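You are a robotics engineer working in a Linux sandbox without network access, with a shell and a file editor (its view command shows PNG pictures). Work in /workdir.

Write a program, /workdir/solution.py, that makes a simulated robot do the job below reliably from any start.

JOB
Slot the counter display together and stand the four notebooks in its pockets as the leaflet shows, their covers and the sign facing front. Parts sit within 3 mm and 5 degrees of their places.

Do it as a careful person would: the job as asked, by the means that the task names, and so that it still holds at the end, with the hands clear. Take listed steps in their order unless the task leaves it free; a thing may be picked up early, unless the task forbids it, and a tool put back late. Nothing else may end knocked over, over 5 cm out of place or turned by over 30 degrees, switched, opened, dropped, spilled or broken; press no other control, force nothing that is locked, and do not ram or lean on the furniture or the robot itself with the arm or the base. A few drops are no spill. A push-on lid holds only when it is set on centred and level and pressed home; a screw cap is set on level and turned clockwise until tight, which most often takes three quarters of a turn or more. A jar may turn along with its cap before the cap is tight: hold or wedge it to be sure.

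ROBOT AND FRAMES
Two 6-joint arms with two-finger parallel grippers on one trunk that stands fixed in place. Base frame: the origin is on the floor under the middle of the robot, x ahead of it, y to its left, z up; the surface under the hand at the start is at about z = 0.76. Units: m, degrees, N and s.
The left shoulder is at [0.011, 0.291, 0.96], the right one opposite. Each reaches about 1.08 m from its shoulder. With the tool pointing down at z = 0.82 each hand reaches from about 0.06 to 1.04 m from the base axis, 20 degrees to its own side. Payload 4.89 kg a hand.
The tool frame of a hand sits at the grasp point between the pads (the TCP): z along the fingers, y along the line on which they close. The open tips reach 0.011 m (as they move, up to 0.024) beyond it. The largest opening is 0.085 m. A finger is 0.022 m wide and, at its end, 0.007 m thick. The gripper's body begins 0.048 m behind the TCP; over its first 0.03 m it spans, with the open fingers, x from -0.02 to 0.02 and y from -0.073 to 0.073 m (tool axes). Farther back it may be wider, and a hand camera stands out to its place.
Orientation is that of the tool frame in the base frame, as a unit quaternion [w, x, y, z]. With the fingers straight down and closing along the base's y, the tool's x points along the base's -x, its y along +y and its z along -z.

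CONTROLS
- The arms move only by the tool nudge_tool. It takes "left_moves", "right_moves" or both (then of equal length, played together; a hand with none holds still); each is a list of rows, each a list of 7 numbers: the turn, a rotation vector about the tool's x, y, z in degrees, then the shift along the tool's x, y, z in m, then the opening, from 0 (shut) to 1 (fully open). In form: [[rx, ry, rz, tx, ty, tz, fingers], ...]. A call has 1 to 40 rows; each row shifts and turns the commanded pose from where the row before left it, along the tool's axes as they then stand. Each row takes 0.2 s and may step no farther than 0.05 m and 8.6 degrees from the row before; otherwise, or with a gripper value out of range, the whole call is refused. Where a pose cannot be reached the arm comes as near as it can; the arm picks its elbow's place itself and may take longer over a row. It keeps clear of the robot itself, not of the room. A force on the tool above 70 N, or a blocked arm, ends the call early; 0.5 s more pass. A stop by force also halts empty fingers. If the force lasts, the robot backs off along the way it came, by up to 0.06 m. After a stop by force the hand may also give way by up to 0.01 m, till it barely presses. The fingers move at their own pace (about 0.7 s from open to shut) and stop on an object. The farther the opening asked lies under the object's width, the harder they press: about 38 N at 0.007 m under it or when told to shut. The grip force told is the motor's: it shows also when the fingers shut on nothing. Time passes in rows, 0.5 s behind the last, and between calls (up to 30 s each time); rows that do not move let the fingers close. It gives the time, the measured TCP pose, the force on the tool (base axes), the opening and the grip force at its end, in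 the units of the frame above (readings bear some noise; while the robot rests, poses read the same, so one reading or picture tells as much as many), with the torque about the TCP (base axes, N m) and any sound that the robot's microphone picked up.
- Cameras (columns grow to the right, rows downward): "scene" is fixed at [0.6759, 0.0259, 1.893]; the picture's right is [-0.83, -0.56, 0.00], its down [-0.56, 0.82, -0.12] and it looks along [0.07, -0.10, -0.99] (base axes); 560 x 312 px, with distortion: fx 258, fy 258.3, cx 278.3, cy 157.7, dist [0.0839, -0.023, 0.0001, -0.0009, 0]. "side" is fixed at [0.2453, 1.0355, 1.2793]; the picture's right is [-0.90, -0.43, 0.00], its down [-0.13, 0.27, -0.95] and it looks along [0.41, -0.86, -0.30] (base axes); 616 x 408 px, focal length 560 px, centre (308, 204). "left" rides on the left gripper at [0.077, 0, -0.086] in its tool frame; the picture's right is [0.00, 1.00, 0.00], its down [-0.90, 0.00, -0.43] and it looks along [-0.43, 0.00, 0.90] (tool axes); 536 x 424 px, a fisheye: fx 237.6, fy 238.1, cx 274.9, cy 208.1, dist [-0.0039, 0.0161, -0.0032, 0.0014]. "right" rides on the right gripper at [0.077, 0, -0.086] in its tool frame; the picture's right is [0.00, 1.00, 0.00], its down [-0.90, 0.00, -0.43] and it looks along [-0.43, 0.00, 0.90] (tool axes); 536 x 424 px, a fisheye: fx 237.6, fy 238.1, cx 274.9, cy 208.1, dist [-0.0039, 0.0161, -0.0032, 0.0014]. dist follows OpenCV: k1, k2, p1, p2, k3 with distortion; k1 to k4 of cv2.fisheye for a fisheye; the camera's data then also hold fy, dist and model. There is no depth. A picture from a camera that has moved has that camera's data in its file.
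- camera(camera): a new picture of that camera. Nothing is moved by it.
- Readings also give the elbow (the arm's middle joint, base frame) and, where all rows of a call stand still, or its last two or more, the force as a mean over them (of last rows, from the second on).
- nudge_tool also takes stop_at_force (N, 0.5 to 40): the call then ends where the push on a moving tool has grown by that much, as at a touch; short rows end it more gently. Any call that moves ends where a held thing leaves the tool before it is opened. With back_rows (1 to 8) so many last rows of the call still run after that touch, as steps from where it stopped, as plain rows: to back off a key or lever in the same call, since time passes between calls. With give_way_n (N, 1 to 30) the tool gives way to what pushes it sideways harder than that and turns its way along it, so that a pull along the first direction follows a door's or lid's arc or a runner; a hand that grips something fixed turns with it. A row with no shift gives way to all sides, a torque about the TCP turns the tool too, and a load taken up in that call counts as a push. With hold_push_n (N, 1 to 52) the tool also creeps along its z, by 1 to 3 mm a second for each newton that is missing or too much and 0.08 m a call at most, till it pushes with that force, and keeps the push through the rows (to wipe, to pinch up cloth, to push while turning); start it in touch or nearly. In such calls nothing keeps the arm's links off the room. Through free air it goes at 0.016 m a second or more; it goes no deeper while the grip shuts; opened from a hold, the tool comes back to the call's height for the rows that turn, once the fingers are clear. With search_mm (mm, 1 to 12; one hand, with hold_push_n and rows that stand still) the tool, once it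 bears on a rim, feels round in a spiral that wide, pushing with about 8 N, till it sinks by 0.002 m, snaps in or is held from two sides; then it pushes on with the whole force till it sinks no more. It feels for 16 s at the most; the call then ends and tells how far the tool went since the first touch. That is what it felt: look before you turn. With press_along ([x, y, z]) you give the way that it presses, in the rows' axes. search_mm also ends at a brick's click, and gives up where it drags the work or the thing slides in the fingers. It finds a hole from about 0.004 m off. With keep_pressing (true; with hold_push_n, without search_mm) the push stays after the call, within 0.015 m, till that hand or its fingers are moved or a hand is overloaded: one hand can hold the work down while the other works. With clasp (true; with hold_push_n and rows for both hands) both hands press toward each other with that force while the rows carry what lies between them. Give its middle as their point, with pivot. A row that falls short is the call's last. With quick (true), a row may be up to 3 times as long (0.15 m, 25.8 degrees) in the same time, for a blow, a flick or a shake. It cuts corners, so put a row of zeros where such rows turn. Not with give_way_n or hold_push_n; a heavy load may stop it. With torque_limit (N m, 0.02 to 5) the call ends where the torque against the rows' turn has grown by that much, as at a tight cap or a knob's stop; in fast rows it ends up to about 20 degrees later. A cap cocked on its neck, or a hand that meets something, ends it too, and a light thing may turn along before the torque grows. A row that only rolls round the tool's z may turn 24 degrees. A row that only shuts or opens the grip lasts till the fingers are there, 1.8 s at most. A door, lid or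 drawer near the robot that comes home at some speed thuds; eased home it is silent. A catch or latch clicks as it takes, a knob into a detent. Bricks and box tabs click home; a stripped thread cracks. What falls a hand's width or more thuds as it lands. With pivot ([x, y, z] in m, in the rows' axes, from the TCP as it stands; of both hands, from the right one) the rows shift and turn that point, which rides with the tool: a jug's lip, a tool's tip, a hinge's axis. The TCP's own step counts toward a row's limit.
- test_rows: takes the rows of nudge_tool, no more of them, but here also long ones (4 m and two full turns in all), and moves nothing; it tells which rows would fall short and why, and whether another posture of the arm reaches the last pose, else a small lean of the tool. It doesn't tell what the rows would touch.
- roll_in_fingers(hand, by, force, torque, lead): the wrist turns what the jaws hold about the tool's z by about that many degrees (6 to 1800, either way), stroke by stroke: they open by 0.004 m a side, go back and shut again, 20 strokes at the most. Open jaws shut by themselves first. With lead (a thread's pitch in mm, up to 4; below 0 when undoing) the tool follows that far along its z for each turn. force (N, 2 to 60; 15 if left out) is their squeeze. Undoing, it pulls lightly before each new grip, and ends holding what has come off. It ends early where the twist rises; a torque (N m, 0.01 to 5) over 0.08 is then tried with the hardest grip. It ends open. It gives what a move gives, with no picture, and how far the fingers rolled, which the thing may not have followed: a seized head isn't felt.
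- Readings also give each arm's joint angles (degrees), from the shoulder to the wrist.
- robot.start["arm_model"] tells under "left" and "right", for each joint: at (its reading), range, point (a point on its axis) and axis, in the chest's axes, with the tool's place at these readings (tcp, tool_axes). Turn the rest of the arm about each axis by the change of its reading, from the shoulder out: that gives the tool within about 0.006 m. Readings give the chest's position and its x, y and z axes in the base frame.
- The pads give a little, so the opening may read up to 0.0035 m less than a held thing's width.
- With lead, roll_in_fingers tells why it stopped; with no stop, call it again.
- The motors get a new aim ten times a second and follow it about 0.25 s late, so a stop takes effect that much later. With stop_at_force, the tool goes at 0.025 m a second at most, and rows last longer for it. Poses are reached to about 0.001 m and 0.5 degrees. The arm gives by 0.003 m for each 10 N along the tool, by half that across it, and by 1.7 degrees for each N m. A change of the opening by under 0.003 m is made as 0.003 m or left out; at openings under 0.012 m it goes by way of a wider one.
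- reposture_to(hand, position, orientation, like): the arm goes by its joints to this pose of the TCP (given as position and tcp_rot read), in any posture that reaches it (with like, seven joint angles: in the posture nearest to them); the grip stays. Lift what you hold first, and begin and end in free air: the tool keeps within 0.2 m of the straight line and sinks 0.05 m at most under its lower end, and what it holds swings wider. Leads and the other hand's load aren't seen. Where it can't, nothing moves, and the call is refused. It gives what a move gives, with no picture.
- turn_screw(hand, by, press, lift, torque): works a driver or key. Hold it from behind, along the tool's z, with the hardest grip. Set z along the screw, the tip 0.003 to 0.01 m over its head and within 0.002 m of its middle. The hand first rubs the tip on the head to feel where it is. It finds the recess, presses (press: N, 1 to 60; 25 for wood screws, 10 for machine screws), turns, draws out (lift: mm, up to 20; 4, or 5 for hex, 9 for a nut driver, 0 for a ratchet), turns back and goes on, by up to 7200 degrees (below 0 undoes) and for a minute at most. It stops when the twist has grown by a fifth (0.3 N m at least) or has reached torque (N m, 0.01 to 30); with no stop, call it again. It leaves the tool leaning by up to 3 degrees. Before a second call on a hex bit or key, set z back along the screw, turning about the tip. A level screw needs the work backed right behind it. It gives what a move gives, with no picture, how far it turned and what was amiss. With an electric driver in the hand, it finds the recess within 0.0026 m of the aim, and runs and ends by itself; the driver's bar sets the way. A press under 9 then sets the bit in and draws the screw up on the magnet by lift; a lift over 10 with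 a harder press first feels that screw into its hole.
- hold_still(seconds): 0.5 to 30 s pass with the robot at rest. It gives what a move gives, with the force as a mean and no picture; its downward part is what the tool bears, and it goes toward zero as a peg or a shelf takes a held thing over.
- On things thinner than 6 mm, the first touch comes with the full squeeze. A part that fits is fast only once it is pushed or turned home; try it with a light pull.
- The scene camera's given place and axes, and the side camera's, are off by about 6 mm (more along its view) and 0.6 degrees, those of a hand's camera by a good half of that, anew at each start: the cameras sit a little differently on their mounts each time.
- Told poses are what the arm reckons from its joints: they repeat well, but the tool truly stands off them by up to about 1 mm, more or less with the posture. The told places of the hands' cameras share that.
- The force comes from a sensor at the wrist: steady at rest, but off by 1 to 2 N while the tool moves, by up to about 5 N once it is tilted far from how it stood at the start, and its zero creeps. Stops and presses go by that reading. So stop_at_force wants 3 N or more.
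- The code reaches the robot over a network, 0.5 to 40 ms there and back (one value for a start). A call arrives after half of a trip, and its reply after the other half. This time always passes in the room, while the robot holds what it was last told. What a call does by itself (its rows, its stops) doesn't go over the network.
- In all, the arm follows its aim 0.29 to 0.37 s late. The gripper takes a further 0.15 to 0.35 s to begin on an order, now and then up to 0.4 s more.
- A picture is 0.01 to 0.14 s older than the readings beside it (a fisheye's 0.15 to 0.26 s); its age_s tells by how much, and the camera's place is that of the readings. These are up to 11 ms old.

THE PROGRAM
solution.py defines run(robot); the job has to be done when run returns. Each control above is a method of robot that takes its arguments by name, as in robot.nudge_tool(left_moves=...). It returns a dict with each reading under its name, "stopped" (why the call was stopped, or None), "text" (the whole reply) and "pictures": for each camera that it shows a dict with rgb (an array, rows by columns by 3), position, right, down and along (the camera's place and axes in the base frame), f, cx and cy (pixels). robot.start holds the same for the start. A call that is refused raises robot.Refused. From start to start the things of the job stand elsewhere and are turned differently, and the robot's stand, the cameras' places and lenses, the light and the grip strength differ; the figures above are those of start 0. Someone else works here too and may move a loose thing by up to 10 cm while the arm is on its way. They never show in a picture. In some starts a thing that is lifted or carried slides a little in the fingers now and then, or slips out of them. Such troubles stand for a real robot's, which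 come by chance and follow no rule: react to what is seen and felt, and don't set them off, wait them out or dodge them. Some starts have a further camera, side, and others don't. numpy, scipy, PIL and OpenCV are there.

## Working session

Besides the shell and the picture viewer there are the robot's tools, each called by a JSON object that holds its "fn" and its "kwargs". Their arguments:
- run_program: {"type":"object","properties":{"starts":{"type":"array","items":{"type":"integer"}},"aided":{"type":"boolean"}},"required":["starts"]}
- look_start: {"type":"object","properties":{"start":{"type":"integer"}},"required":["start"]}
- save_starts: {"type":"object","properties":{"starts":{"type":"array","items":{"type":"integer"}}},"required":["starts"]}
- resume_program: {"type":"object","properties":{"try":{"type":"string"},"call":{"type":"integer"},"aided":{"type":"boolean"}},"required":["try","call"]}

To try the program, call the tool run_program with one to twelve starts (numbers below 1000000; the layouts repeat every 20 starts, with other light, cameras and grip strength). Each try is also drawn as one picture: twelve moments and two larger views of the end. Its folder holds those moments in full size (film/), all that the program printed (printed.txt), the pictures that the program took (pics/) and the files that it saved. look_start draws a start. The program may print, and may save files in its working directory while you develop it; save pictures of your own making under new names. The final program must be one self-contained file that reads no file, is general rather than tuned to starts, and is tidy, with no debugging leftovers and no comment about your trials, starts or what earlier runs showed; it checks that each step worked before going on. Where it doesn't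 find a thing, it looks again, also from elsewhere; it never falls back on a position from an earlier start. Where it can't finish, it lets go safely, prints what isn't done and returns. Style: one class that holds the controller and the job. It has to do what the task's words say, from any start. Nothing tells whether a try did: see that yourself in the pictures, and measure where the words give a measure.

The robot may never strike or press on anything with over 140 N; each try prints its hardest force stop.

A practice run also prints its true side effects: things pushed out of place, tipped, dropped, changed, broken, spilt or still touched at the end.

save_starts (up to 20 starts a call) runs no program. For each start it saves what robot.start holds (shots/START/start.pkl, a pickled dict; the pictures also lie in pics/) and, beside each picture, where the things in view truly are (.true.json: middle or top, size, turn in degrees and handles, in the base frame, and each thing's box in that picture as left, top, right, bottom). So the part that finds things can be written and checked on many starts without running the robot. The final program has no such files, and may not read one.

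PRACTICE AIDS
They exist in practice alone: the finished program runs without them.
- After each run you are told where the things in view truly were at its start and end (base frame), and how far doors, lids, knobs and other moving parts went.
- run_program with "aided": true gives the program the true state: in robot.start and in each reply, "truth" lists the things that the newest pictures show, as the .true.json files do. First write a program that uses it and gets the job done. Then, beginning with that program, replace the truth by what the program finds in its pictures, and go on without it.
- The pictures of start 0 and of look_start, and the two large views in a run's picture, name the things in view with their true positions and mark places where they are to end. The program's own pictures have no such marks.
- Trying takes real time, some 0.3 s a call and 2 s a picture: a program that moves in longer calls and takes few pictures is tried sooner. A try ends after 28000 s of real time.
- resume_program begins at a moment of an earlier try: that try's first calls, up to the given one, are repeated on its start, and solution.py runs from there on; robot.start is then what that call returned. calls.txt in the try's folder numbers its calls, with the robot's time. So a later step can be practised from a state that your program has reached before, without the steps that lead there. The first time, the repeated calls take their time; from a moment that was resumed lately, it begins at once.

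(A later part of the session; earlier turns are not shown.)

```bash
cd /workdir && cat src/d_ctl.py
```

```text
# ---------------------------------------------------------------- the controller and the job

CAMERA_AIM = unit(np.array([-0.3, 0.0, 0.95]))
FINGER_ROOM = 13 * MM
LEAST_ROOM = 8.4 * MM
FAIR_MATCH = 0.45
GOOD_MATCH = 0.55
DETOUR_COST = 0.6
ATTEMPTS = 4
AIM_GAINS = np.repeat((0.6, 0.3), 3)
PARKED = {hand: shift(0.45, 0.36 * SIDE[hand], 1.12) @ DOWN for hand in HANDS}
NOWHERE = np.array([[0.0, 0.0, -9.0, 0.0]])
STILL = np.eye(4)[None]
NoWay = LookupError


class DisplayBuilder:
    """Drives both arms and builds the display. A step that fails raises RuntimeError."""

    def __init__(self, robot):
        self.robot = robot
        self.reading = robot.start
        self.troubles = (RuntimeError, NoWay, robot.Refused)
        chest = frame(robot.start["chest position"], np.array(robot.start["chest axes"]).T)
        self.arms = {hand: arm_geometry(robot.start["arm_model"][hand], chest) for hand in HANDS}
        self.aim = {hand: self.tool(hand) for hand in HANDS}
        self.opening = {hand: FULL_GAP for hand in HANDS}
        self.held = {hand: None for hand in HANDS}
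        self.mounts = {hand: Record(pose=np.eye(4), on=None) for hand in HANDS}
        self.cameras = {hand: inverse(self.tool(hand)) @ camera_pose(robot.start["pictures"][hand])
                        for hand in HANDS}
        self.poor_views = []
        self.table = TABLE
        self.bodies = []
        self.build_kit()

    def build_kit(self):
        """The base, the racks, and the parts with their seats in the racks and in the display.

        A seat has the part's pose in it, the height at which the part enters it, the play that
        the part has there, and whether its mouth has to be felt for. A snug seat also has the
        part's corners to press on: one for any hand, or one for the left and one for the right."""
        def body(name, shape, **more):
            return Record(name=name, shape=shape, on=None, pose=np.eye(4), support=0.0, **more)

        def seat(on, pose, mouth, play, narrow=False, corners=()):
            return Record(on=on, pose=pose, mouth=mouth * MM, hover=(mouth + 20) * MM, play=play,
                          narrow=narrow,
                          corners=[Record(place=shift(x * MM, 0, z * MM), outward=way) for x, z, way in corners])

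        def rack(name, heading, half_width, half_length, height, rows, half_gap):
            made = body(name, rack_shape(half_width, half_length, height, rows, half_gap), heading=heading)
            made.seats = [seat(made, shift(0, y * MM, RACK_FLOOR * MM), height - RACK_FLOOR,
                               spread((1.5, 0.3, 0.2), (1.2, 0.1, 0.2)), narrow=True) for y in rows]
            return made

        def part(name, shape, start, home):
            made = body(name, shape, seat=start, home=home, grasps=face_grasps(shape),
                        thickness=2 * shape.high[1], done=False)
            made.on, made.pose = start.on, start.pose
            return made

        self.base = base = body("base", base_shape(), heading=0)
        self.racks = [rack("panel rack", -90, 85, 99, 30, (-75, -25, 25, 75), 2.5),
                      rack("notebook rack", -90, 50, 99, 43, (-75, -25, 25, 75), 4),
                      rack("cheek rack", 0, 33, 64, 26, (-40, 0, 40), 2.5)]
        panel_seats, notebook_seats, cheek_seats = (made.seats for made in self.racks)
        cheek, across, close = cheek_shape(), turn("z", -90), spread(0.3, (0.7, 0.2, 0.2))
        cheeks = [part(name + " cheek", cheek, start,
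                       seat(base, shift(0, y * MM, (BASE_TOP - TAB) * MM), TAB, close, narrow=True,
                            corners=[(14.4, 96, -1)]))
                  for name, start, y in zip(("left", "middle", "right"), cheek_seats[::-1], CHEEK_PLACES)]
        panels = [part(name, panel_shape(name), start,
                       seat(base, shift(CHEEK_SLOTS[name][0] * MM, 0, BASE_TOP * MM) @ across, mouth, close,
                            corners=[(112 * way, PANEL_HEIGHTS[name], way) for way in (-1, 1)]))
                  for name, start, mouth in zip(PANEL_HEIGHTS, panel_seats, (47, 59, 71, 80))]
        notebooks = {colour: part(colour + " notebook", notebook_shape(colour), start,
                                  seat(base, frame(np.array(POCKETS[colour]) * MM) @ across, mouth,
                                       spread((1.5, 1.5, 0.3), (2, 0.3, 1))))
                     for colour, start, mouth in zip(("green", "purple", "red", "orange"), notebook_seats,
                                                     (80, 75, 80, 75))}
        self.panels = panels
        self.parts = cheeks + panels[:3] + [notebooks[colour] for colour in POCKETS] + panels[3:]

    # ------------------------------------------------------------ readings

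    def tool(self, hand):
        axes = Rotation.from_quat(np.roll(self.reading[hand + "_tcp_rot"], -1)).as_matrix()
        return frame(self.reading[hand + "_position"], axes)

    def joints(self, hand):
        return np.array(self.reading[hand + "_joint angles"])[self.arms[hand].used] * DEG

    def gap(self, hand):
        return float(np.clip(self.reading[hand + "_finger_gap"], 0, FULL_GAP))

    def force(self, hand):
        return np.array(self.reading[hand + "_ft_force"])

    def robot_balls(self, hand, tool=None, gap=None):
        """Balls of an arm and its hand, as they stand or with the tool at another pose."""
        arm = self.arms[hand]
        joints = self.joints(hand)[None] if tool is None else solve_joints(arm, tool[None])[0]
        tool = self.tool(hand) if tool is None else tool
        balls = gripper_balls(round(self.gap(hand), 3) if gap is None else gap)
        return np.concatenate([placed(tool, balls), forward(arm, joints)[1][0]])

    def in_the_way(self, hand, tool, gap):
        """The balls of the robot that may hide things from a hand's camera."""
        own = gripper_balls(round(gap, 3))
        own = placed(tool, own[own[:, 0] < 0.05])
        return np.concatenate([own + (0, 0, 0, MM), self.robot_balls(OTHER[hand]) + (0, 0, 0, 2 * MM)])

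    def look(self, hand):
        picture = self.robot.camera(camera=hand)["pictures"][hand]
        return make_view(picture, self.mounts[hand], self.in_the_way(hand, self.tool(hand), self.gap(hand)))

    def imagine(self, hand, tool):
        """The view, without a picture, that an open hand would have from a pose."""
        return Record(lens=self.robot.start["pictures"][hand], told=tool @ self.cameras[hand],
                      mount=self.mounts[hand], slack=np.eye(4), balls=self.in_the_way(hand, tool, FULL_GAP))

    # ------------------------------------------------------------ motion

    def rows(self, hand, poses):
        """Rows that take a hand through poses."""
        steps = [to_step(inverse(first) @ last) for first, last in zip([self.aim[hand]] + poses, poses)]
        opening = min(1.0, self.opening[hand] / FULL_GAP)
        return [[float(value) for value in (*step[3:] / DEG, *step[:3], opening)] for step in steps]

    def follow(self, hand, goal, at_rest):
        """Keep track of the robot's commanded pose, from which rows count, and of the held part."""
        stopped, tool = self.reading["stopped"], self.tool(hand)
        if stopped and "row's line" in stopped:
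            way = unit(goal[:3, 3] - self.aim[hand][:3, 3])
            goal = frame(goal[:3, 3] + way * (way @ (tool - goal)[:3, 3]), goal[:3, :3])
        elif stopped:
            goal = tool
        elif at_rest:
            error = to_step(inverse(goal) @ tool)
            goal = goal @ to_pose(error * np.where(np.abs(error) > spread(2, 0.8), 1, AIM_GAINS))
        self.aim[hand] = goal
        if self.held[hand]:
            self.held[hand].part.pose = tool @ self.held[hand].pose

    def send(self, paths, **options):
        """Move each hand through its poses, one row each; give the reason if the robot stopped early."""
        count = max(map(len, paths.values()))
        for first in range(0, count, 40):
            pieces = {hand: poses[first:first + 40] for hand, poses in paths.items()}
            moves = {hand + "_moves": self.rows(hand, poses) for hand, poses in pieces.items()}
            self.reading = self.robot.nudge_tool(**moves, **options)
            for hand, poses in pieces.items():
                self.follow(hand, poses[-1], first + 40 >= count)
            if self.reading["stopped"]:
                break
        return self.reading["stopped"]

    def lines(self, goals, step=0.02, rest=2, **options):
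        """Move each hand straight to its goal."""
        distance, angle = np.max([apart(self.aim[hand], goal) for hand, goal in goals.items()], 0)
        count = int(np.ceil(max(distance / step, angle / 5, 1e-6)))
        shares = np.minimum(1, np.arange(1, count + rest + 1) / count)
        return self.send({hand: [between(self.aim[hand], goal, share) for share in shares]
                          for hand, goal in goals.items()}, **options)

    def line(self, hand, goal, step=0.02, rest=2, **options):
        return self.lines({hand: goal}, step, rest, **options)

    def set_fingers(self, hand, opening):
        if abs(opening - self.opening[hand]) > MM:
            self.opening[hand] = opening
            self.send({hand: [self.aim[hand]] * 3})

    def clearances(self, hand, joints, gap, other, ignore=None):
        """For each set of joint angles, the distances from the arm and its load to each body,
        the table, the leaflet behind the base, and the other arm's balls."""
        carried, hold = gripper_balls(gap), self.held[hand]
        if hold:
            rim = hold.part.shape.skin[np.abs(hold.part.shape.skin[:, 1, 1]) < 0.5, 0]
            points = np.concatenate([rim[::2], hold.part.shape.skin[::23, 0]])
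            carried, ignore = np.r_[carried, placed(hold.pose, np.insert(points, 3, 2 * MM, 1))], hold.part
        tools, links = forward(self.arms[hand], joints)
        balls = np.concatenate([placed(tools, carried), links], 1)
        x, y, z = np.moveaxis(carry(inverse(self.base.pose), balls[..., :3]), -1, 0)
        leaflet = np.max([(0.135 + 0.45 * z - x) * 0.9, np.abs(y) - 0.27, z - 0.3], 0)
        return np.stack([body_clearance(balls, body) for body in self.bodies if body is not ignore]
                        + [(z - balls[..., 3]).min(1), (leaflet - balls[..., 3]).min(1),
                           ball_clearance(balls, other) / 2], 1)

    def route(self, hand, goal, gap):
        """Joint angles of the corners of a free way from where the hand is to the goal.

        The way keeps a margin from everything, which may shrink toward an end that is tight."""
        arm, other = self.arms[hand], self.robot_balls(OTHER[hand])
        poses = np.array([self.aim[hand], goal])
        ends = solve_joints(arm, poses)[0]
        at_ends = self.clearances(hand, ends, gap, other)
        at_ends -= 0.2 * np.abs(at_ends) + MM

        def free(joints):
            away = cdist(forward(arm, joints)[0][:, :3, 3], poses[:, :3, 3])
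            needed = np.minimum(0.02, (at_ends + 0.08 * away[..., None]).min(1))
            return np.all(self.clearances(hand, joints, gap, other) >= needed, 1)

        def free_between(first, last):
            line = np.linspace(first, last, 2 + int(np.linalg.norm((first - last) * LEVERS) / 0.008))
            return free(line[len(line) // 8::4]).all() and free(line).all()

        def samples(count=60):
            chance = np.random.default_rng(0)
            for size in (0.5, 0.8, 1, 0.3) * 4:
                share = np.clip(chance.uniform(-0.5, 1.5, (count, 1)), 0, 1)
                tools = forward(arm, ends[0] + share * (ends[1] - ends[0]))[0]
                ways = chance.normal((-0.04, 0, 0.1), (0.1, 0.14, 0.07), (count, 3))
                tools[:, :3, 3] += size * ways * (chance.random((count, 3)) < (0.5, 0.5, 0.9))
                turns = size * chance.normal(0, 0.3, (count, 3)) * (chance.random((count, 1)) < 0.3)
                joints, ease = solve_joints(arm, tools @ to_pose(np.c_[0 * turns, turns]))
                yield from joints[(ease > 8) & free(joints)]

        way = list(ends) if free_between(*ends) else find_way(*ends, samples(), free_between)
        if way is None:
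            raise NoWay(f"the {hand} hand finds no free way")
        return way

    def travel(self, hand, goal, opening=None, **options):
        """Move round obstacles to a pose, slowing at the corners.

        The fingers open on the way, but they close only at its end."""
        opening = self.opening[hand] if opening is None else opening
        pace = 0.025 if self.held[hand] else 0.036
        for _ in range(3):
            distance, angle = apart(self.aim[hand], goal)
            if distance < 0.5 * MM and angle < 0.2:
                break
            corners = self.route(hand, goal, round(max(self.gap(hand), opening), 3))
            poses = []
            for first, last in zip(corners, corners[1:]):
                fine = forward(self.arms[hand], np.linspace(first, last, 9))[0]
                distance, angle = np.max(list(map(apart, fine[:-1], fine[1:])), 0) * 8
                count = int(max(distance / pace, angle / 6)) + 4
                speeds = np.minimum(3, np.minimum(np.arange(count) + 0.5, count - 0.5 - np.arange(count)))
                shares = np.cumsum(speeds)[:, None] / speeds.sum()
                poses += list(forward(self.arms[hand], first + shares * (last - first))[0])
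            self.opening[hand] = max(opening, self.opening[hand])
            stopped = self.send({hand: poses + [goal] * 3}, **options)
            self.check_hold(hand)
            if stopped:
                raise RuntimeError(f"the {hand} hand was stopped on its way: {stopped}")
        if apart(self.aim[hand], goal)[0] > 5 * MM:
            raise NoWay(f"the {hand} hand does not reach its goal")
        self.set_fingers(hand, opening)

    def park(self, hand):
        """Take a hand aside; if it is boxed in, the other one makes room first."""
        try:
            self.travel(hand, PARKED[hand])
        except NoWay:
            self.travel(OTHER[hand], PARKED[OTHER[hand]])
            self.travel(hand, PARKED[hand])

    def check_hold(self, hand):
        hold = self.held[hand]
        if hold and abs(self.gap(hand) - hold.part.thickness) > 2.5 * MM:
            self.held[hand] = None
            raise RuntimeError(f"the {hold.part.name} left the fingers")

    # ------------------------------------------------------------ looking

    def viewpoints(self, hand, target, cost, others):
        """Free tool poses whose camera looks at the target, the cheapest first.

        cost is given the tool poses, the directions from the target to the camera, and the
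        camera's distances. Places near a view that has just proved poor come late."""
        yaw, lean, side, distance = lattice(around(120, 15), np.arange(-60, 31, 10), around(45, 15),
                                            (0.19, 0.23, 0.28, 0.34)).T
        axes = Rotation.from_euler("ZYX", np.c_[yaw, lean, side], degrees=True).as_matrix()
        tools = np.tile(np.eye(4), (len(axes), 1, 1))
        tools[:, :3, :3] = axes @ DOWN[:3, :3]
        outward = -tools[:, :3, :3] @ CAMERA_AIM
        eyes = target + outward * distance[:, None]
        tools[:, :3, 3] = eyes - tools[:, :3, :3] @ self.cameras[hand][:3, 3]
        joints, ease = solve_joints(self.arms[hand], tools)
        costs = (cost(tools, outward, distance) + np.maximum(0, 30 - ease) / 60
                 + np.maximum(0, 65 * DEG - joints[:, 3]))
        for view in self.poor_views:
            costs += np.linalg.norm(eyes - view.told[:3, 3], axis=1) < 0.08
        for index in np.argsort(costs):
            if ease[index] > 15 and self.clearances(hand, joints[index][None], FULL_GAP, others).min() > 0.025:
                yield tools[index]

    def go_to_first(self, hand, poses):
        """Go, with open fingers, to the first of the poses that the hand finds a way to."""
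        for pose in islice(poses, 6):
            try:
                return self.travel(hand, pose, FULL_GAP)
            except NoWay:
                continue
        raise NoWay(f"the {hand} hand finds no place to look from")

    def look_at(self, hand, target, wish, distance):
        """Take a picture of a point, with the tool turned about as wished."""
        def cost(tools, _, distances):
            return turned(tools, wish) + 4 * np.abs(distances - distance)

        self.go_to_first(hand, self.viewpoints(hand, target, cost, self.robot_balls(OTHER[hand])))
        return self.look(hand)

    def find(self, views, body, near=None):
        """Search the table for the base or a rack with its parts; give how well it matches."""
        members = family(body, self.bodies)
        others = [other for other in self.bodies if all(other is not member for member in members)]
        spots = lattice(np.arange(0.45, 1.11, 0.015), np.arange(-0.7, 0.71, 0.015))
        if near is not None:
            spots = spots[np.linalg.norm(spots - near[:2], axis=1) < 0.2]
        for other in others:
            probes = np.insert(spots, 2, TABLE + 4 * MM, 1)
            local = carry(inverse(other.pose), probes)
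            spots = spots[np.min([solid_distance(block, local) for block in other.shape.solids], 0) > 0.015]
        points = np.concatenate([carry(inverse(body.pose) @ m.pose, m.shape.skin[:, 0]) for m in members])
        colours = np.concatenate([m.shape.colours for m in members])
        pick = np.nonzero(~np.isin(colours, ("white", "any")) & (points[:, 2] > 10 * MM))[0]
        pick = np.random.default_rng(0).permutation(pick)[:120]
        poses = np.tile(turn("z", body.heading), (len(spots), 1, 1))
        poses[:, :3, 3] = np.insert(spots, 2, TABLE, 1)
        rough = sum(look_up(view, view.tints, [view.names.index(c) for c in colours[pick]],
                            points[pick], poses).mean(1) for view in views)
        trials = []
        for _ in range(3):
            centre = spots[rough.argmax()]
            rough = np.where(np.linalg.norm(spots - centre, axis=1) < 0.08, -1, rough)
            for yaw in around(60, 12):
                relocate(body, shift(*centre, self.table) @ turn("z", body.heading + yaw), self.bodies)
                steps = lattice(around(0.048, 0.008), around(0.048, 0.008), [0], [0], [0], [0])
                trials.append((search(views, body, self.bodies, steps, coarse=True), body.pose))
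        results = []
        for _, pose in sorted(trials, key=lambda trial: -trial[0])[:5]:
            relocate(body, pose, self.bodies)
            self.shuffle(views, body, 0.012, 9, coarse=True)
            results.append((self.shuffle(views, body, 0.004, 3), body.pose))
        score, pose = max(results, key=lambda result: result[0])
        relocate(body, pose, self.bodies)
        return score

    def shuffle(self, views, body, reach, angle, coarse=False):
        """Search about the present place of a thing that stands on the table."""
        steps = lattice(around(reach, reach / 3), around(reach, reach / 3), [0], [0], [0],
                        around(angle, angle / 3) * DEG)
        return search(views, body, self.bodies, steps, coarse=coarse)

    def freedoms(self, body):
        """How far a thing on the table, and each part in it, may be from where it is expected."""
        heading = np.arctan2(body.pose[1, 0], body.pose[0, 0]) / DEG
        level = shift(*body.pose[:2, 3], self.table) @ turn("z", heading)
        return ([(body, spread((5, 5, 1), (0.15, 0.15, 3)), level)]
                + [(part, part.seat.play, part.seat.pose) for part in family(body, self.bodies)[1:]])

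    def match(self, views, members):
        return agreement(views, members, self.bodies, STILL).mean()

    def fit(self, views, holder, free, reaches):
        """Fit a holder and its parts to the edges; a part that does not fit may be leaning."""
        members = family(holder, self.bodies)
        refine(views, members, self.bodies, free, reaches)
        doubtful = [part for part in members[1:] if part.support < 0.5 and part.shape.high[2] > 0.1]
        for part in doubtful:
            part.pose = holder.pose @ part.seat.pose
            leans = np.outer(around(3 * part.seat.play[3], 0.3 * DEG), np.eye(6)[3])
            search(views, part, self.bodies, leans, shift(z=0.01))
        if doubtful:
            refine(views, members, self.bodies, free, reaches)

    def locate(self, views, body):
        """Bring the place of the base or a rack up to date; tell whether the views show it."""
        members = family(body, self.bodies)
        before = [member.pose for member in members]
        for effort in range(3):
            if effort == 1:
                self.shuffle(views, body, 0.012, 6, coarse=True)
            elif effort == 2:
                self.find(views, body, near=body.pose[:3, 3])
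            self.shuffle(views, body, 0.003, 0.9)
            self.fit(views, body, self.freedoms(body), (3, 2, 1.5, 1.5))
            if self.match(views, members) > GOOD_MATCH:
                return True
            for member, pose in zip(members, before):
                member.pose = pose
        return False

    def survey(self):
        """Find the base and the racks from above, from further places if need be."""
        for hand in HANDS:
            start = self.aim[hand]
            self.line(hand, frame(np.r_[start[:2, 3], max(1.15, start[2, 3])], start[:3, :3]), 0.03, 0)
        missing = [self.base] + self.racks
        for x, y, lean in ((0.58, 0.24, -10), (0.65, 0.4, 0), (0.5, 0.15, -20)):
            for hand in HANDS:
                self.line(hand, shift(x, y * SIDE[hand], 1.15) @ turn("y", lean) @ DOWN, 0.03, 4)
            views = [self.look(hand) for hand in HANDS]
            for body in list(missing):
                members = family(body, self.parts)
                self.bodies += members
                if self.find(views, body) > FAIR_MATCH:
                    missing = [other for other in missing if other is not body]
                else:
                    del self.bodies[-len(members):]
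            if not missing:
                return views
        raise RuntimeError("not found: " + ", ".join(body.name for body in missing))

    def calibrate(self, hand):
        """Work out how the camera sits on the hand from several views of the base."""
        base, mount, views = self.base, self.mounts[hand], []
        side = SIDE[hand]
        for yaw, lean, tilt in ((0, 0, 0), (0, -35, 0), (-70 * side, -10, 0), (-20 * side, 0, -30 * side),
                                (0, 10, 20 * side), (60 * side, 0, 0)):
            wish = turn("z", yaw) @ turn("y", lean) @ turn("x", tilt) @ DOWN
            views.append(self.look_at(hand, carry(base.pose, (0, 0, BASE_TOP * MM)), wish, 0.22))
        self.shuffle(views, base, 0.009, 2, coarse=True)
        level = frame(np.r_[base.pose[:2, 3], TABLE], base.pose[:3, :3])
        free = [(mount, spread(4, 0.4), np.eye(4)), (base, spread((10, 10, 2), (0.1, 0.1, 2)), level)]
        refine(views, [base], self.bodies, free, (8, 6, 4, 3))
        free += [(view, spread(0.3, 0.05), np.eye(4)) for view in views]
        refine(views, [base], self.bodies, free, (2, 1.5, 1.5))
        if base.support < 0.5:
            mount.pose = np.eye(4)
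            self.find(views[-1:], base, near=base.pose[:3, 3])
            raise RuntimeError(f"the {hand} camera does not see the base clearly")
        self.table = base.pose[2, 3]
        self.park(hand)

    # ------------------------------------------------------------ choosing a grasp

    def stand_off(self, part, grasp):
        """The tool pose, in the part's frame, from which the open fingers slide onto it."""
        skin = carry(inverse(grasp), part.shape.skin[:, 0])
        depth = 0.024 - skin[np.abs(skin[:, 0]) < 0.016, 2].min()
        return grasp @ shift(z=-depth - 0.012)

    def sweep(self, part, pose, grasp, rise):
        """Tool poses on the way onto a part at a pose, and up with it."""
        tool, stand_off = pose @ grasp, pose @ self.stand_off(part, grasp)
        return np.array([between(tool, stand_off, share) for share in (0, 0.25, 0.5, 1)]
                        + [shift(z=rise * share) @ tool for share in (0.3, 0.6, 1)])

    def plan_grasp(self, part, seat):
        """The hand and the grasp that serve best both where the part is and in the given seat."""
        grasps, shares = part.grasps
        goal, rise, gap = seat.on.pose @ seat.pose, part.seat.hover, part.thickness + FINGER_ROOM
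        plain = (3 * np.maximum(0, 0.65 - shares) + 0.5 * np.arccos(-grasps[:, 2, 2].clip(-1, 1))
                 + 0.5 * np.abs(grasps[:, 0, 3]) / part.shape.high[0])
        costs = []
        for hand in HANDS:
            stations = (part.pose, shift(z=rise) @ part.pose, goal, shift(z=seat.hover) @ goal)
            solved = [solve_joints(self.arms[hand], station @ grasps) for station in stations]
            ease = np.min([ease for _, ease in solved], 0)
            roll = np.max([np.abs(joints[:, 5]) for joints, _ in solved], 0)
            cost = plain + np.maximum(0, 35 - ease) / 25 + 0.03 * roll ** 2
            cost += 0.2 * (SIDE[hand] * (part.pose[1, 3] - goal[1, 3]) < 0)
            costs.append(np.where((ease > 10) & (grasps[:, 2, 2] < 0.01), cost, np.inf))
        costs = np.concatenate(costs)
        order = np.argsort(costs)[:np.isfinite(costs).sum()]
        others = [body for body in self.bodies if body is not part]
        best = Record(cost=np.inf)
        for first in range(0, len(order), 100):
            batch = order[first:first + 100]
            if costs[batch[0]] > best.cost:
                break
            room = np.full(len(batch), 8 * MM)
            for pose in (part.pose, goal):
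                balls = placed(pose @ grasps[batch % len(grasps)], gripper_balls(gap))
                for body in others:
                    if np.linalg.norm(body.pose[:2, 3] - pose[:2, 3]) < 0.35:
                        room = np.minimum(room, body_clearance(balls, body, 8 * MM))
            for index, least in zip(batch, room):
                if least > 3 * MM and costs[index] + 60 * (8 * MM - least) < best.cost:
                    hand, grasp = HANDS[index // len(grasps)], grasps[index % len(grasps)]
                    tools = np.concatenate([self.sweep(part, part.pose, grasp, rise),
                                            self.sweep(part, goal, grasp, seat.hover)])
                    joints, ease = solve_joints(self.arms[hand], tools)
                    found = self.clearances(hand, joints, gap, NOWHERE, part).min(0)
                    least = min(least, found[:-2].min(), found[-2] + 0.03)
                    cost = costs[index] + 60 * (8 * MM - least)
                    if least > 3 * MM and ease.min() > 10 and cost < best.cost:
                        best = Record(cost=cost, hand=hand, grasp=grasp)
        return best
```

```bash
cd /workdir && cat src/e_job.py
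```

```text
    def plan_detour(self, part):
        """A move within the part's rack that makes the part easier to take, if one is worth it."""
        best = Record(cost=self.plan_grasp(part, part.home).cost - DETOUR_COST, mover=None)
        if best.cost < 0 or part.on is self.base:
            return best
        neighbours = family(part.on, self.bodies)[1:]
        free = [seat for seat in part.on.seats if all(other.seat is not seat for other in neighbours)]
        for mover in neighbours if free else ():
            cost = self.plan_grasp(mover, free[0]).cost
            before = mover.seat, mover.pose
            mover.seat, mover.pose = free[0], part.on.pose @ free[0].pose
            cost += self.plan_grasp(part, part.home).cost
            mover.seat, mover.pose = before
            if cost < best.cost:
                best = Record(cost=cost, mover=mover, seat=free[0])
        return best

    # ------------------------------------------------------------ taking a part

    def post_watch(self, hand, seat):
        """Bring the other hand to where it sees the held part's face as the part enters the seat.

        A tall part is watched from further off and more squarely."""
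        hold, goal, watcher = self.held[hand], seat.on.pose @ seat.pose, OTHER[hand]
        tools = self.sweep(hold.part, goal, inverse(hold.pose), seat.hover)[[0, 3, 6]]
        others = np.concatenate([self.robot_balls(hand, tool) for tool in tools])
        extra = max(0.0, 1.5 * hold.part.shape.high[2] - 0.23)

        def cost(tools, outward, distances):
            return (2 * np.abs(outward[:, 2] - 0.55 + 2 * extra) + 4 * np.abs(distances - 0.23 - extra)
                    + 3 * np.maximum(0, 0.7 - np.abs(outward @ goal[:3, 1])) + 0.3 * turned(tools, DOWN))

        target = goal[:3, 3] + UP * (seat.mouth + 0.01 + extra)
        tools = list(islice(self.viewpoints(watcher, target, cost, others), 60))
        costs = [vagueness(self.imagine(watcher, tool), hold.part, self.bodies) * (1 + rank / 120)
                 for rank, tool in enumerate(tools)]
        self.go_to_first(watcher, (tools[index] for index in np.argsort(costs)))

    def approach(self, part, seat):
        """Bring a hand before the part, following the part if it has been moved."""
        for _ in range(5):
            plan = self.plan_grasp(part, seat)
            if not np.isfinite(plan.cost):
                raise RuntimeError(f"no grasp brings the {part.name} to its place")
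            hand, grasp, planned = plan.hand, plan.grasp, part.pose
            tool = planned @ grasp
            self.park(OTHER[hand])
            view = self.look_at(hand, tool[:3, 3] - 0.03 * UP, tool, 0.28)
            if not self.locate([view], part.on):
                self.seek(hand, part.on)
            if apart(planned, part.pose)[0] > 0.012:
                continue
            planned, above = part.pose, self.aim[hand]
            self.set_fingers(hand, part.thickness + FINGER_ROOM)
            self.travel(hand, planned @ self.stand_off(part, grasp), stop_at_force=12)
            if self.locate([self.look(hand)], part.on) and apart(planned, part.pose)[0] < 5 * MM:
                return hand, grasp
            self.travel(hand, above, stop_at_force=12)
        raise RuntimeError(f"the {part.name} is not where the hand can take it")

    def seek(self, hand, body):
        """Look for the base or a rack from higher up and from other sides."""
        for yaw, lean in ((0, 0), (-40 * SIDE[hand], -20), (30 * SIDE[hand], -30)):
            view = self.look_at(hand, body.pose[:3, 3], turn("z", yaw) @ turn("y", lean) @ DOWN, 0.34)
            if self.locate([view], body):
                return
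        raise RuntimeError(f"the {body.name} is not to be found")

    def grip(self, part, seat):
        """Close a hand on a part; give that hand."""
        hand, grasp = self.approach(part, seat)
        stand_off = part.pose @ self.stand_off(part, grasp)
        self.line(hand, stand_off, 0.006)
        blocked = self.line(hand, part.pose @ grasp, 0.005, stop_at_force=6)
        if not blocked:
            self.set_fingers(hand, 0.0)
        if blocked or abs(self.gap(hand) - part.thickness) > 2 * MM:
            self.set_fingers(hand, part.thickness + FINGER_ROOM)
            self.line(hand, stand_off, 0.01)
            raise RuntimeError(f"the fingers missed the {part.name}")
        self.held[hand] = Record(part=part, grasp=grasp, pose=inverse(grasp))
        part.on = None
        return hand

    def pick(self, part, seat):
        """Take a part and lift it clear; give the hand that holds it."""
        hand = self.grip(part, seat)
        self.line(hand, shift(z=part.seat.hover) @ self.aim[hand], 0.004)
        self.check_hold(hand)
        return hand

    # ------------------------------------------------------------ setting a part

    def measure_hold(self, hand, seat):
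        """Measure, with both cameras, how the held part stands to what it is to be set in."""
        hold, holder = self.held[hand], seat.on
        part = hold.part
        views = own, watching = self.look(hand), self.look(OTHER[hand])
        self.check_hold(hand)
        if self.match(views, family(holder, self.bodies)) < FAIR_MATCH and not self.locate(views, holder):
            self.seek(OTHER[hand], holder)
            raise RuntimeError(f"the {holder.name} is not where it was")
        for reach, angle in ((0, 0), (6 * MM, 4), (0.024, 24)):
            if reach:
                steps = lattice(around(reach, reach / 6), [0], around(reach, reach / 6), [0],
                                around(angle, angle / 8) * DEG, [0])
                search(views, part, self.bodies, steps, inverse(hold.pose), coarse=True)
            free = self.freedoms(holder) + [(part, spread((5, 0.5, 5), (0.3, 4, 0.3)), part.pose),
                                            (watching, spread(1.5, 0.3), np.eye(4))]
            refine(views, family(holder, self.bodies) + [part], self.bodies, free, (4, 3, 2, 1.5, 1.5))
            if part.support > 0.55 and agreement([watching], [part], self.bodies, STILL)[1, 0] > 0.33:
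                hold.pose = inverse(self.tool(hand)) @ part.pose
                return
            part.pose = self.tool(hand) @ hold.pose
        self.poor_views.append(watching)
        raise RuntimeError(f"the {part.name} does not show in the fingers")

    def offset(self, part, seat, height=0.0):
        """How far the ends of the part's foot are from their places: along, across and in height."""
        foot = np.outer((-1, 1), (part.shape.high[0], 0, 0))
        goal = seat.on.pose @ seat.pose @ shift(z=height)
        return np.abs(carry(inverse(goal) @ part.pose, foot) - foot).max(0)

    def height(self, part, seat):
        return (inverse(seat.on.pose @ seat.pose) @ part.pose)[2, 3]

    def over(self, hand, seat, height, aside=(0, 0)):
        """The tool pose that has the held part at a height over its seat."""
        return seat.on.pose @ seat.pose @ shift(*aside, height) @ inverse(self.held[hand].pose)

    def align(self, hand, seat):
        """Bring the held part just over the mouth of its seat."""
        part, height = self.held[hand].part, seat.mouth + 3 * MM
        for _ in range(6):
            self.measure_hold(hand, seat)
            off = self.offset(part, seat, height)
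            if np.all(off < (1.5 * MM, 1.0 * MM, 2.5 * MM)):
                return
            if np.hypot(*off[:2]) > 8 * MM:
                self.travel(hand, self.over(hand, seat, seat.hover))
            else:
                self.line(hand, self.over(hand, seat, height), 0.005, stop_at_force=6)
        if np.any(off > 3 * MM):
            raise RuntimeError(f"the {part.name} does not come over its place")

    def lower(self, hand, seat, level, force):
        """Let the held part down to a level in its seat, or till it bears that force."""
        part, start = self.held[hand].part, self.aim[hand]
        height = self.height(part, seat)
        levels = [height]
        while levels[-1] > level or len(levels) < 2:
            careful = levels[-1] > seat.mouth - 4 * MM or levels[-1] < 3 * MM
            levels.append(levels[-1] - (1 if careful else 2.5) * MM)
        self.send({hand: [shift(z=step - height) @ start for step in levels[1:]]}, stop_at_force=force)
        self.check_hold(hand)

    def enter(self, hand, seat):
        """Bring the held part's foot into the mouth of its seat, feeling for it if need be."""
        part = self.held[hand].part
        self.lower(hand, seat, seat.mouth - 8 * MM, 4)
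        if seat.narrow and self.height(part, seat) > seat.mouth - 2.5 * MM:
            down = [float(value) for value in -self.aim[hand][2, :3]]
            self.send({hand: [self.aim[hand]] * 2}, hold_push_n=10, search_mm=2.5, press_along=down)
            self.check_hold(hand)
        return self.height(part, seat) < seat.mouth - 2.5 * MM

    def push_in(self, hand, seat):
        """Push the held part into a snug seat; tell whether it would stand there by itself."""
        self.lower(hand, seat, -2 * MM, 13)
        return self.height(self.held[hand].part, seat) < seat.mouth - 8 * MM

    def get_past(self, hand, seat):
        """Step round the top of a wall that the held part has landed on, and back to the middle."""
        part = self.held[hand].part
        landed = self.height(part, seat)
        for aside in np.array([(2.5, 0), (-2.5, 0), (0, 1.5), (0, -1.5)]) * MM:
            self.line(hand, self.over(hand, seat, landed + 7 * MM, aside), 0.003, stop_at_force=6)
            self.lower(hand, seat, landed - 11 * MM, 4)
            if self.height(part, seat) < landed - 8 * MM:
                self.line(hand, self.over(hand, seat, self.height(part, seat)), stop_at_force=4)
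                return True
        return False

    def let_down(self, hand, seat):
        """Let the held part down onto the floor of a loose seat."""
        part = self.held[hand].part
        for _ in range(3):
            self.lower(hand, seat, -8 * MM, 4)
            if self.height(part, seat) < 2.5 * MM:
                return True
            if seat.narrow or not self.get_past(hand, seat):
                break
        return False

    def insert(self, hand, seat):
        part = self.held[hand].part
        self.travel(hand, self.over(hand, seat, seat.hover))
        self.post_watch(hand, seat)
        sink = self.push_in if seat.corners else self.let_down
        for _ in range(3):
            self.align(hand, seat)
            if self.enter(hand, seat) and sink(hand, seat):
                return
            rise = seat.mouth + 6 * MM - self.height(part, seat)
            if self.line(hand, shift(z=rise) @ self.aim[hand], 0.003, stop_at_force=4) and seat.corners:
                return
        raise RuntimeError(f"the {part.name} does not go into the {seat.on.name}")

    def release(self, hand, seat):
        hold = self.held[hand]
        part = hold.part
        self.held[hand] = None
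        part.on, part.seat = seat.on, seat
        self.set_fingers(hand, part.thickness + LEAST_ROOM)
        away = self.aim[hand] @ inverse(hold.grasp) @ self.stand_off(part, hold.grasp)
        if all(self.line(hand, away @ shift(z=-0.01), 0.005, 3, stop_at_force=force) for force in (4, 4, 8)):
            raise RuntimeError(f"the fingers do not come off the {part.name}")

    def pressing_pose(self, hand, part, corner, rise):
        """A free tool pose that has the shut finger tips on a corner of the seated part."""
        place = part.seat.on.pose @ part.seat.pose @ corner.place
        upright = frame(axes=inverse(part.seat.pose)[:3, :3])
        options = lattice((12, 6, 20, 28), (0, 10, 20, -10, 30), around(90, 30))
        tools = np.array([place @ turn("y", outward * corner.outward) @ turn("x", forward) @ upright
                          @ turn("z", -yaw * SIDE[hand]) @ DOWN @ shift(z=-finger_tip(0))
                          for outward, forward, yaw in options])
        joints, ease = solve_joints(self.arms[hand], np.r_[tools, shift(z=rise) @ tools])
        room = self.clearances(hand, joints, 0.0, self.robot_balls(OTHER[hand]), part).min(1)
        room = np.where(ease > 15, room, 0).reshape(2, -1).min(0)
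        if room.max() < 2 * MM:
            raise NoWay(f"the {hand} hand cannot press on the {part.name}")
        costs = np.abs(options - (12, 0, 10)) @ (1, 1, 0.05) + 2 * np.maximum(0, 7 - room / MM)
        return tools[np.where(room < 2 * MM, np.inf, costs).argmin()]

    def press(self, tools, force):
        """Press down toward the tool poses; give the most by which a hand stays above its pose."""
        self.lines({hand: shift(z=-0.004 - 0.0006 * force) @ tool for hand, tool in tools.items()},
                   0.003, 0, stop_at_force=force)
        return max((inverse(tool) @ self.tool(hand))[2, 3] / tool[2, 2] for hand, tool in tools.items())

    def press_home(self, part, first="left"):
        """Press a part straight down, a panel at both ends at once, till it stands on the base."""
        rise, tools = max(0.0, self.height(part, part.seat)) + 0.015, {}
        corners = dict(zip(HANDS if len(part.seat.corners) == 2 else [first], part.seat.corners))
        for hand in sorted(corners, key=lambda hand: hand != first):
            tools[hand] = self.pressing_pose(hand, part, corners[hand], rise)
            self.travel(hand, shift(z=rise) @ tools[hand], 0.0)
        home = any(self.press(tools, force) < 1.5 * MM for force in (14, 14, 26, 40))
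        self.lines({hand: shift(z=rise) @ tool for hand, tool in tools.items()}, 0.01)
        if not home:
            raise RuntimeError(f"the {part.name} does not go home")
        part.pose = part.seat.on.pose @ part.seat.pose

    def seated(self, views, part):
        """Whether the views show the part in its seat."""
        holder = part.seat.on
        part.pose = place = holder.pose @ part.seat.pose
        free = [entry for entry in self.freedoms(holder) if entry[0] is not part]
        free.append((part, spread((2, 2, 1), (3, 1, 2)), part.seat.pose))
        free += [(view, spread(1.5, 0.3), np.eye(4)) for view in views[1:]]
        self.fit(views, holder, free, (4, 3, 2, 1.5))
        place, middle = holder.pose @ part.seat.pose, frame((part.shape.low + part.shape.high) / 2)
        distance, angle = apart(place @ middle, part.pose @ middle)
        if part.support > 0.5 and distance < 2.8 * MM and angle < 4.5:
            return True
        part.pose = place
        return False

    def confirm(self, hand, part):
        """Whether the part stands in its seat; it is looked at from several sides before a no."""
        holder = part.seat.on
        target = carry(holder.pose @ part.seat.pose, (0, 0, 0.6 * part.shape.high[2]))
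        self.park(OTHER[hand])
        for yaw in (-35, 10, -65):
            wish = turn("z", yaw * SIDE[hand]) @ turn("y", -25) @ DOWN
            view = self.look_at(hand, target, wish, max(0.25, 1.5 * part.shape.high[2]))
            if self.locate([view], holder) and self.seated([view], part):
                return True
            self.poor_views.append(view)
        return False

    def retrieve(self, part, seat):
        raise NoWay(f"the {part.name} is lost")

    def move(self, part, seat):
        """Take a part to a seat, from where the last attempt left it, and check that it stands there."""
        hand = next((hand for hand in HANDS if self.held[hand]), None)
        if hand is None and part.on is None:
            self.retrieve(part, seat)
        if hand is None and part.seat is seat and seat.corners:
            hand = "right"
            self.seek(hand, seat.on)
        else:
            hand = hand or self.pick(part, seat)
            self.insert(hand, seat)
            self.release(hand, seat)
        if seat.corners:
            self.park(OTHER[hand])
            self.press_home(part, hand)
        elif self.seated([self.look(hand), self.look(OTHER[hand])], part):
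            return
        if not self.confirm(hand, part):
            raise RuntimeError(f"the {part.name} does not sit right")

    def persist(self, step, *arguments):
        """Carry out a step, with further attempts if it fails."""
        self.poor_views = []
        for attempts_left in range(ATTEMPTS)[::-1]:
            try:
                return step(*arguments)
            except self.troubles as trouble:
                if not attempts_left:
                    raise
                print(f"{trouble}; trying again")

    # ------------------------------------------------------------ the job

    def prepare(self):
        views = self.survey()
        for hand in HANDS:
            self.persist(self.calibrate, hand)
        for rack in self.racks:
            self.locate(views, rack)

    def settle(self):
        """Press all panels home once more, since each that goes in may lift those before it."""
        for panel in self.panels[2::-1]:
            self.press_home(panel)

    def build(self):
        self.prepare()
        for part in self.parts:
            if part.done:
                continue
            detour = self.plan_detour(part)
            if detour.mover:
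                self.persist(self.move, detour.mover, detour.seat)
            self.persist(self.move, part, part.home)
            part.done = True
        self.persist(self.settle)

    def put_down(self, hand):
        """Set the held part back where it came from, else on whatever is under it."""
        part = self.held[hand].part
        try:
            self.insert(hand, part.seat)
        except self.troubles:
            self.line(hand, shift(z=self.table - part.pose[2, 3]) @ self.aim[hand], 0.003, stop_at_force=4)
        if self.held[hand]:
            self.release(hand, part.seat)

    def withdraw(self):
        for hand in sorted(HANDS, key=lambda hand: not self.held[hand]):
            try:
                if self.held[hand]:
                    self.put_down(hand)
                self.park(hand)
            except self.troubles as trouble:
                print(trouble)

    def work(self):
        try:
            self.build()
        except self.troubles as trouble:
            print(f"Giving up: {trouble}.")
        self.withdraw()
        undone = [part.name for part in self.parts if not part.done]
        print("Not in place: " + ", ".join(undone) if undone else "The display is complete.")


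def run(robot):
    DisplayBuilder(robot).work()
```

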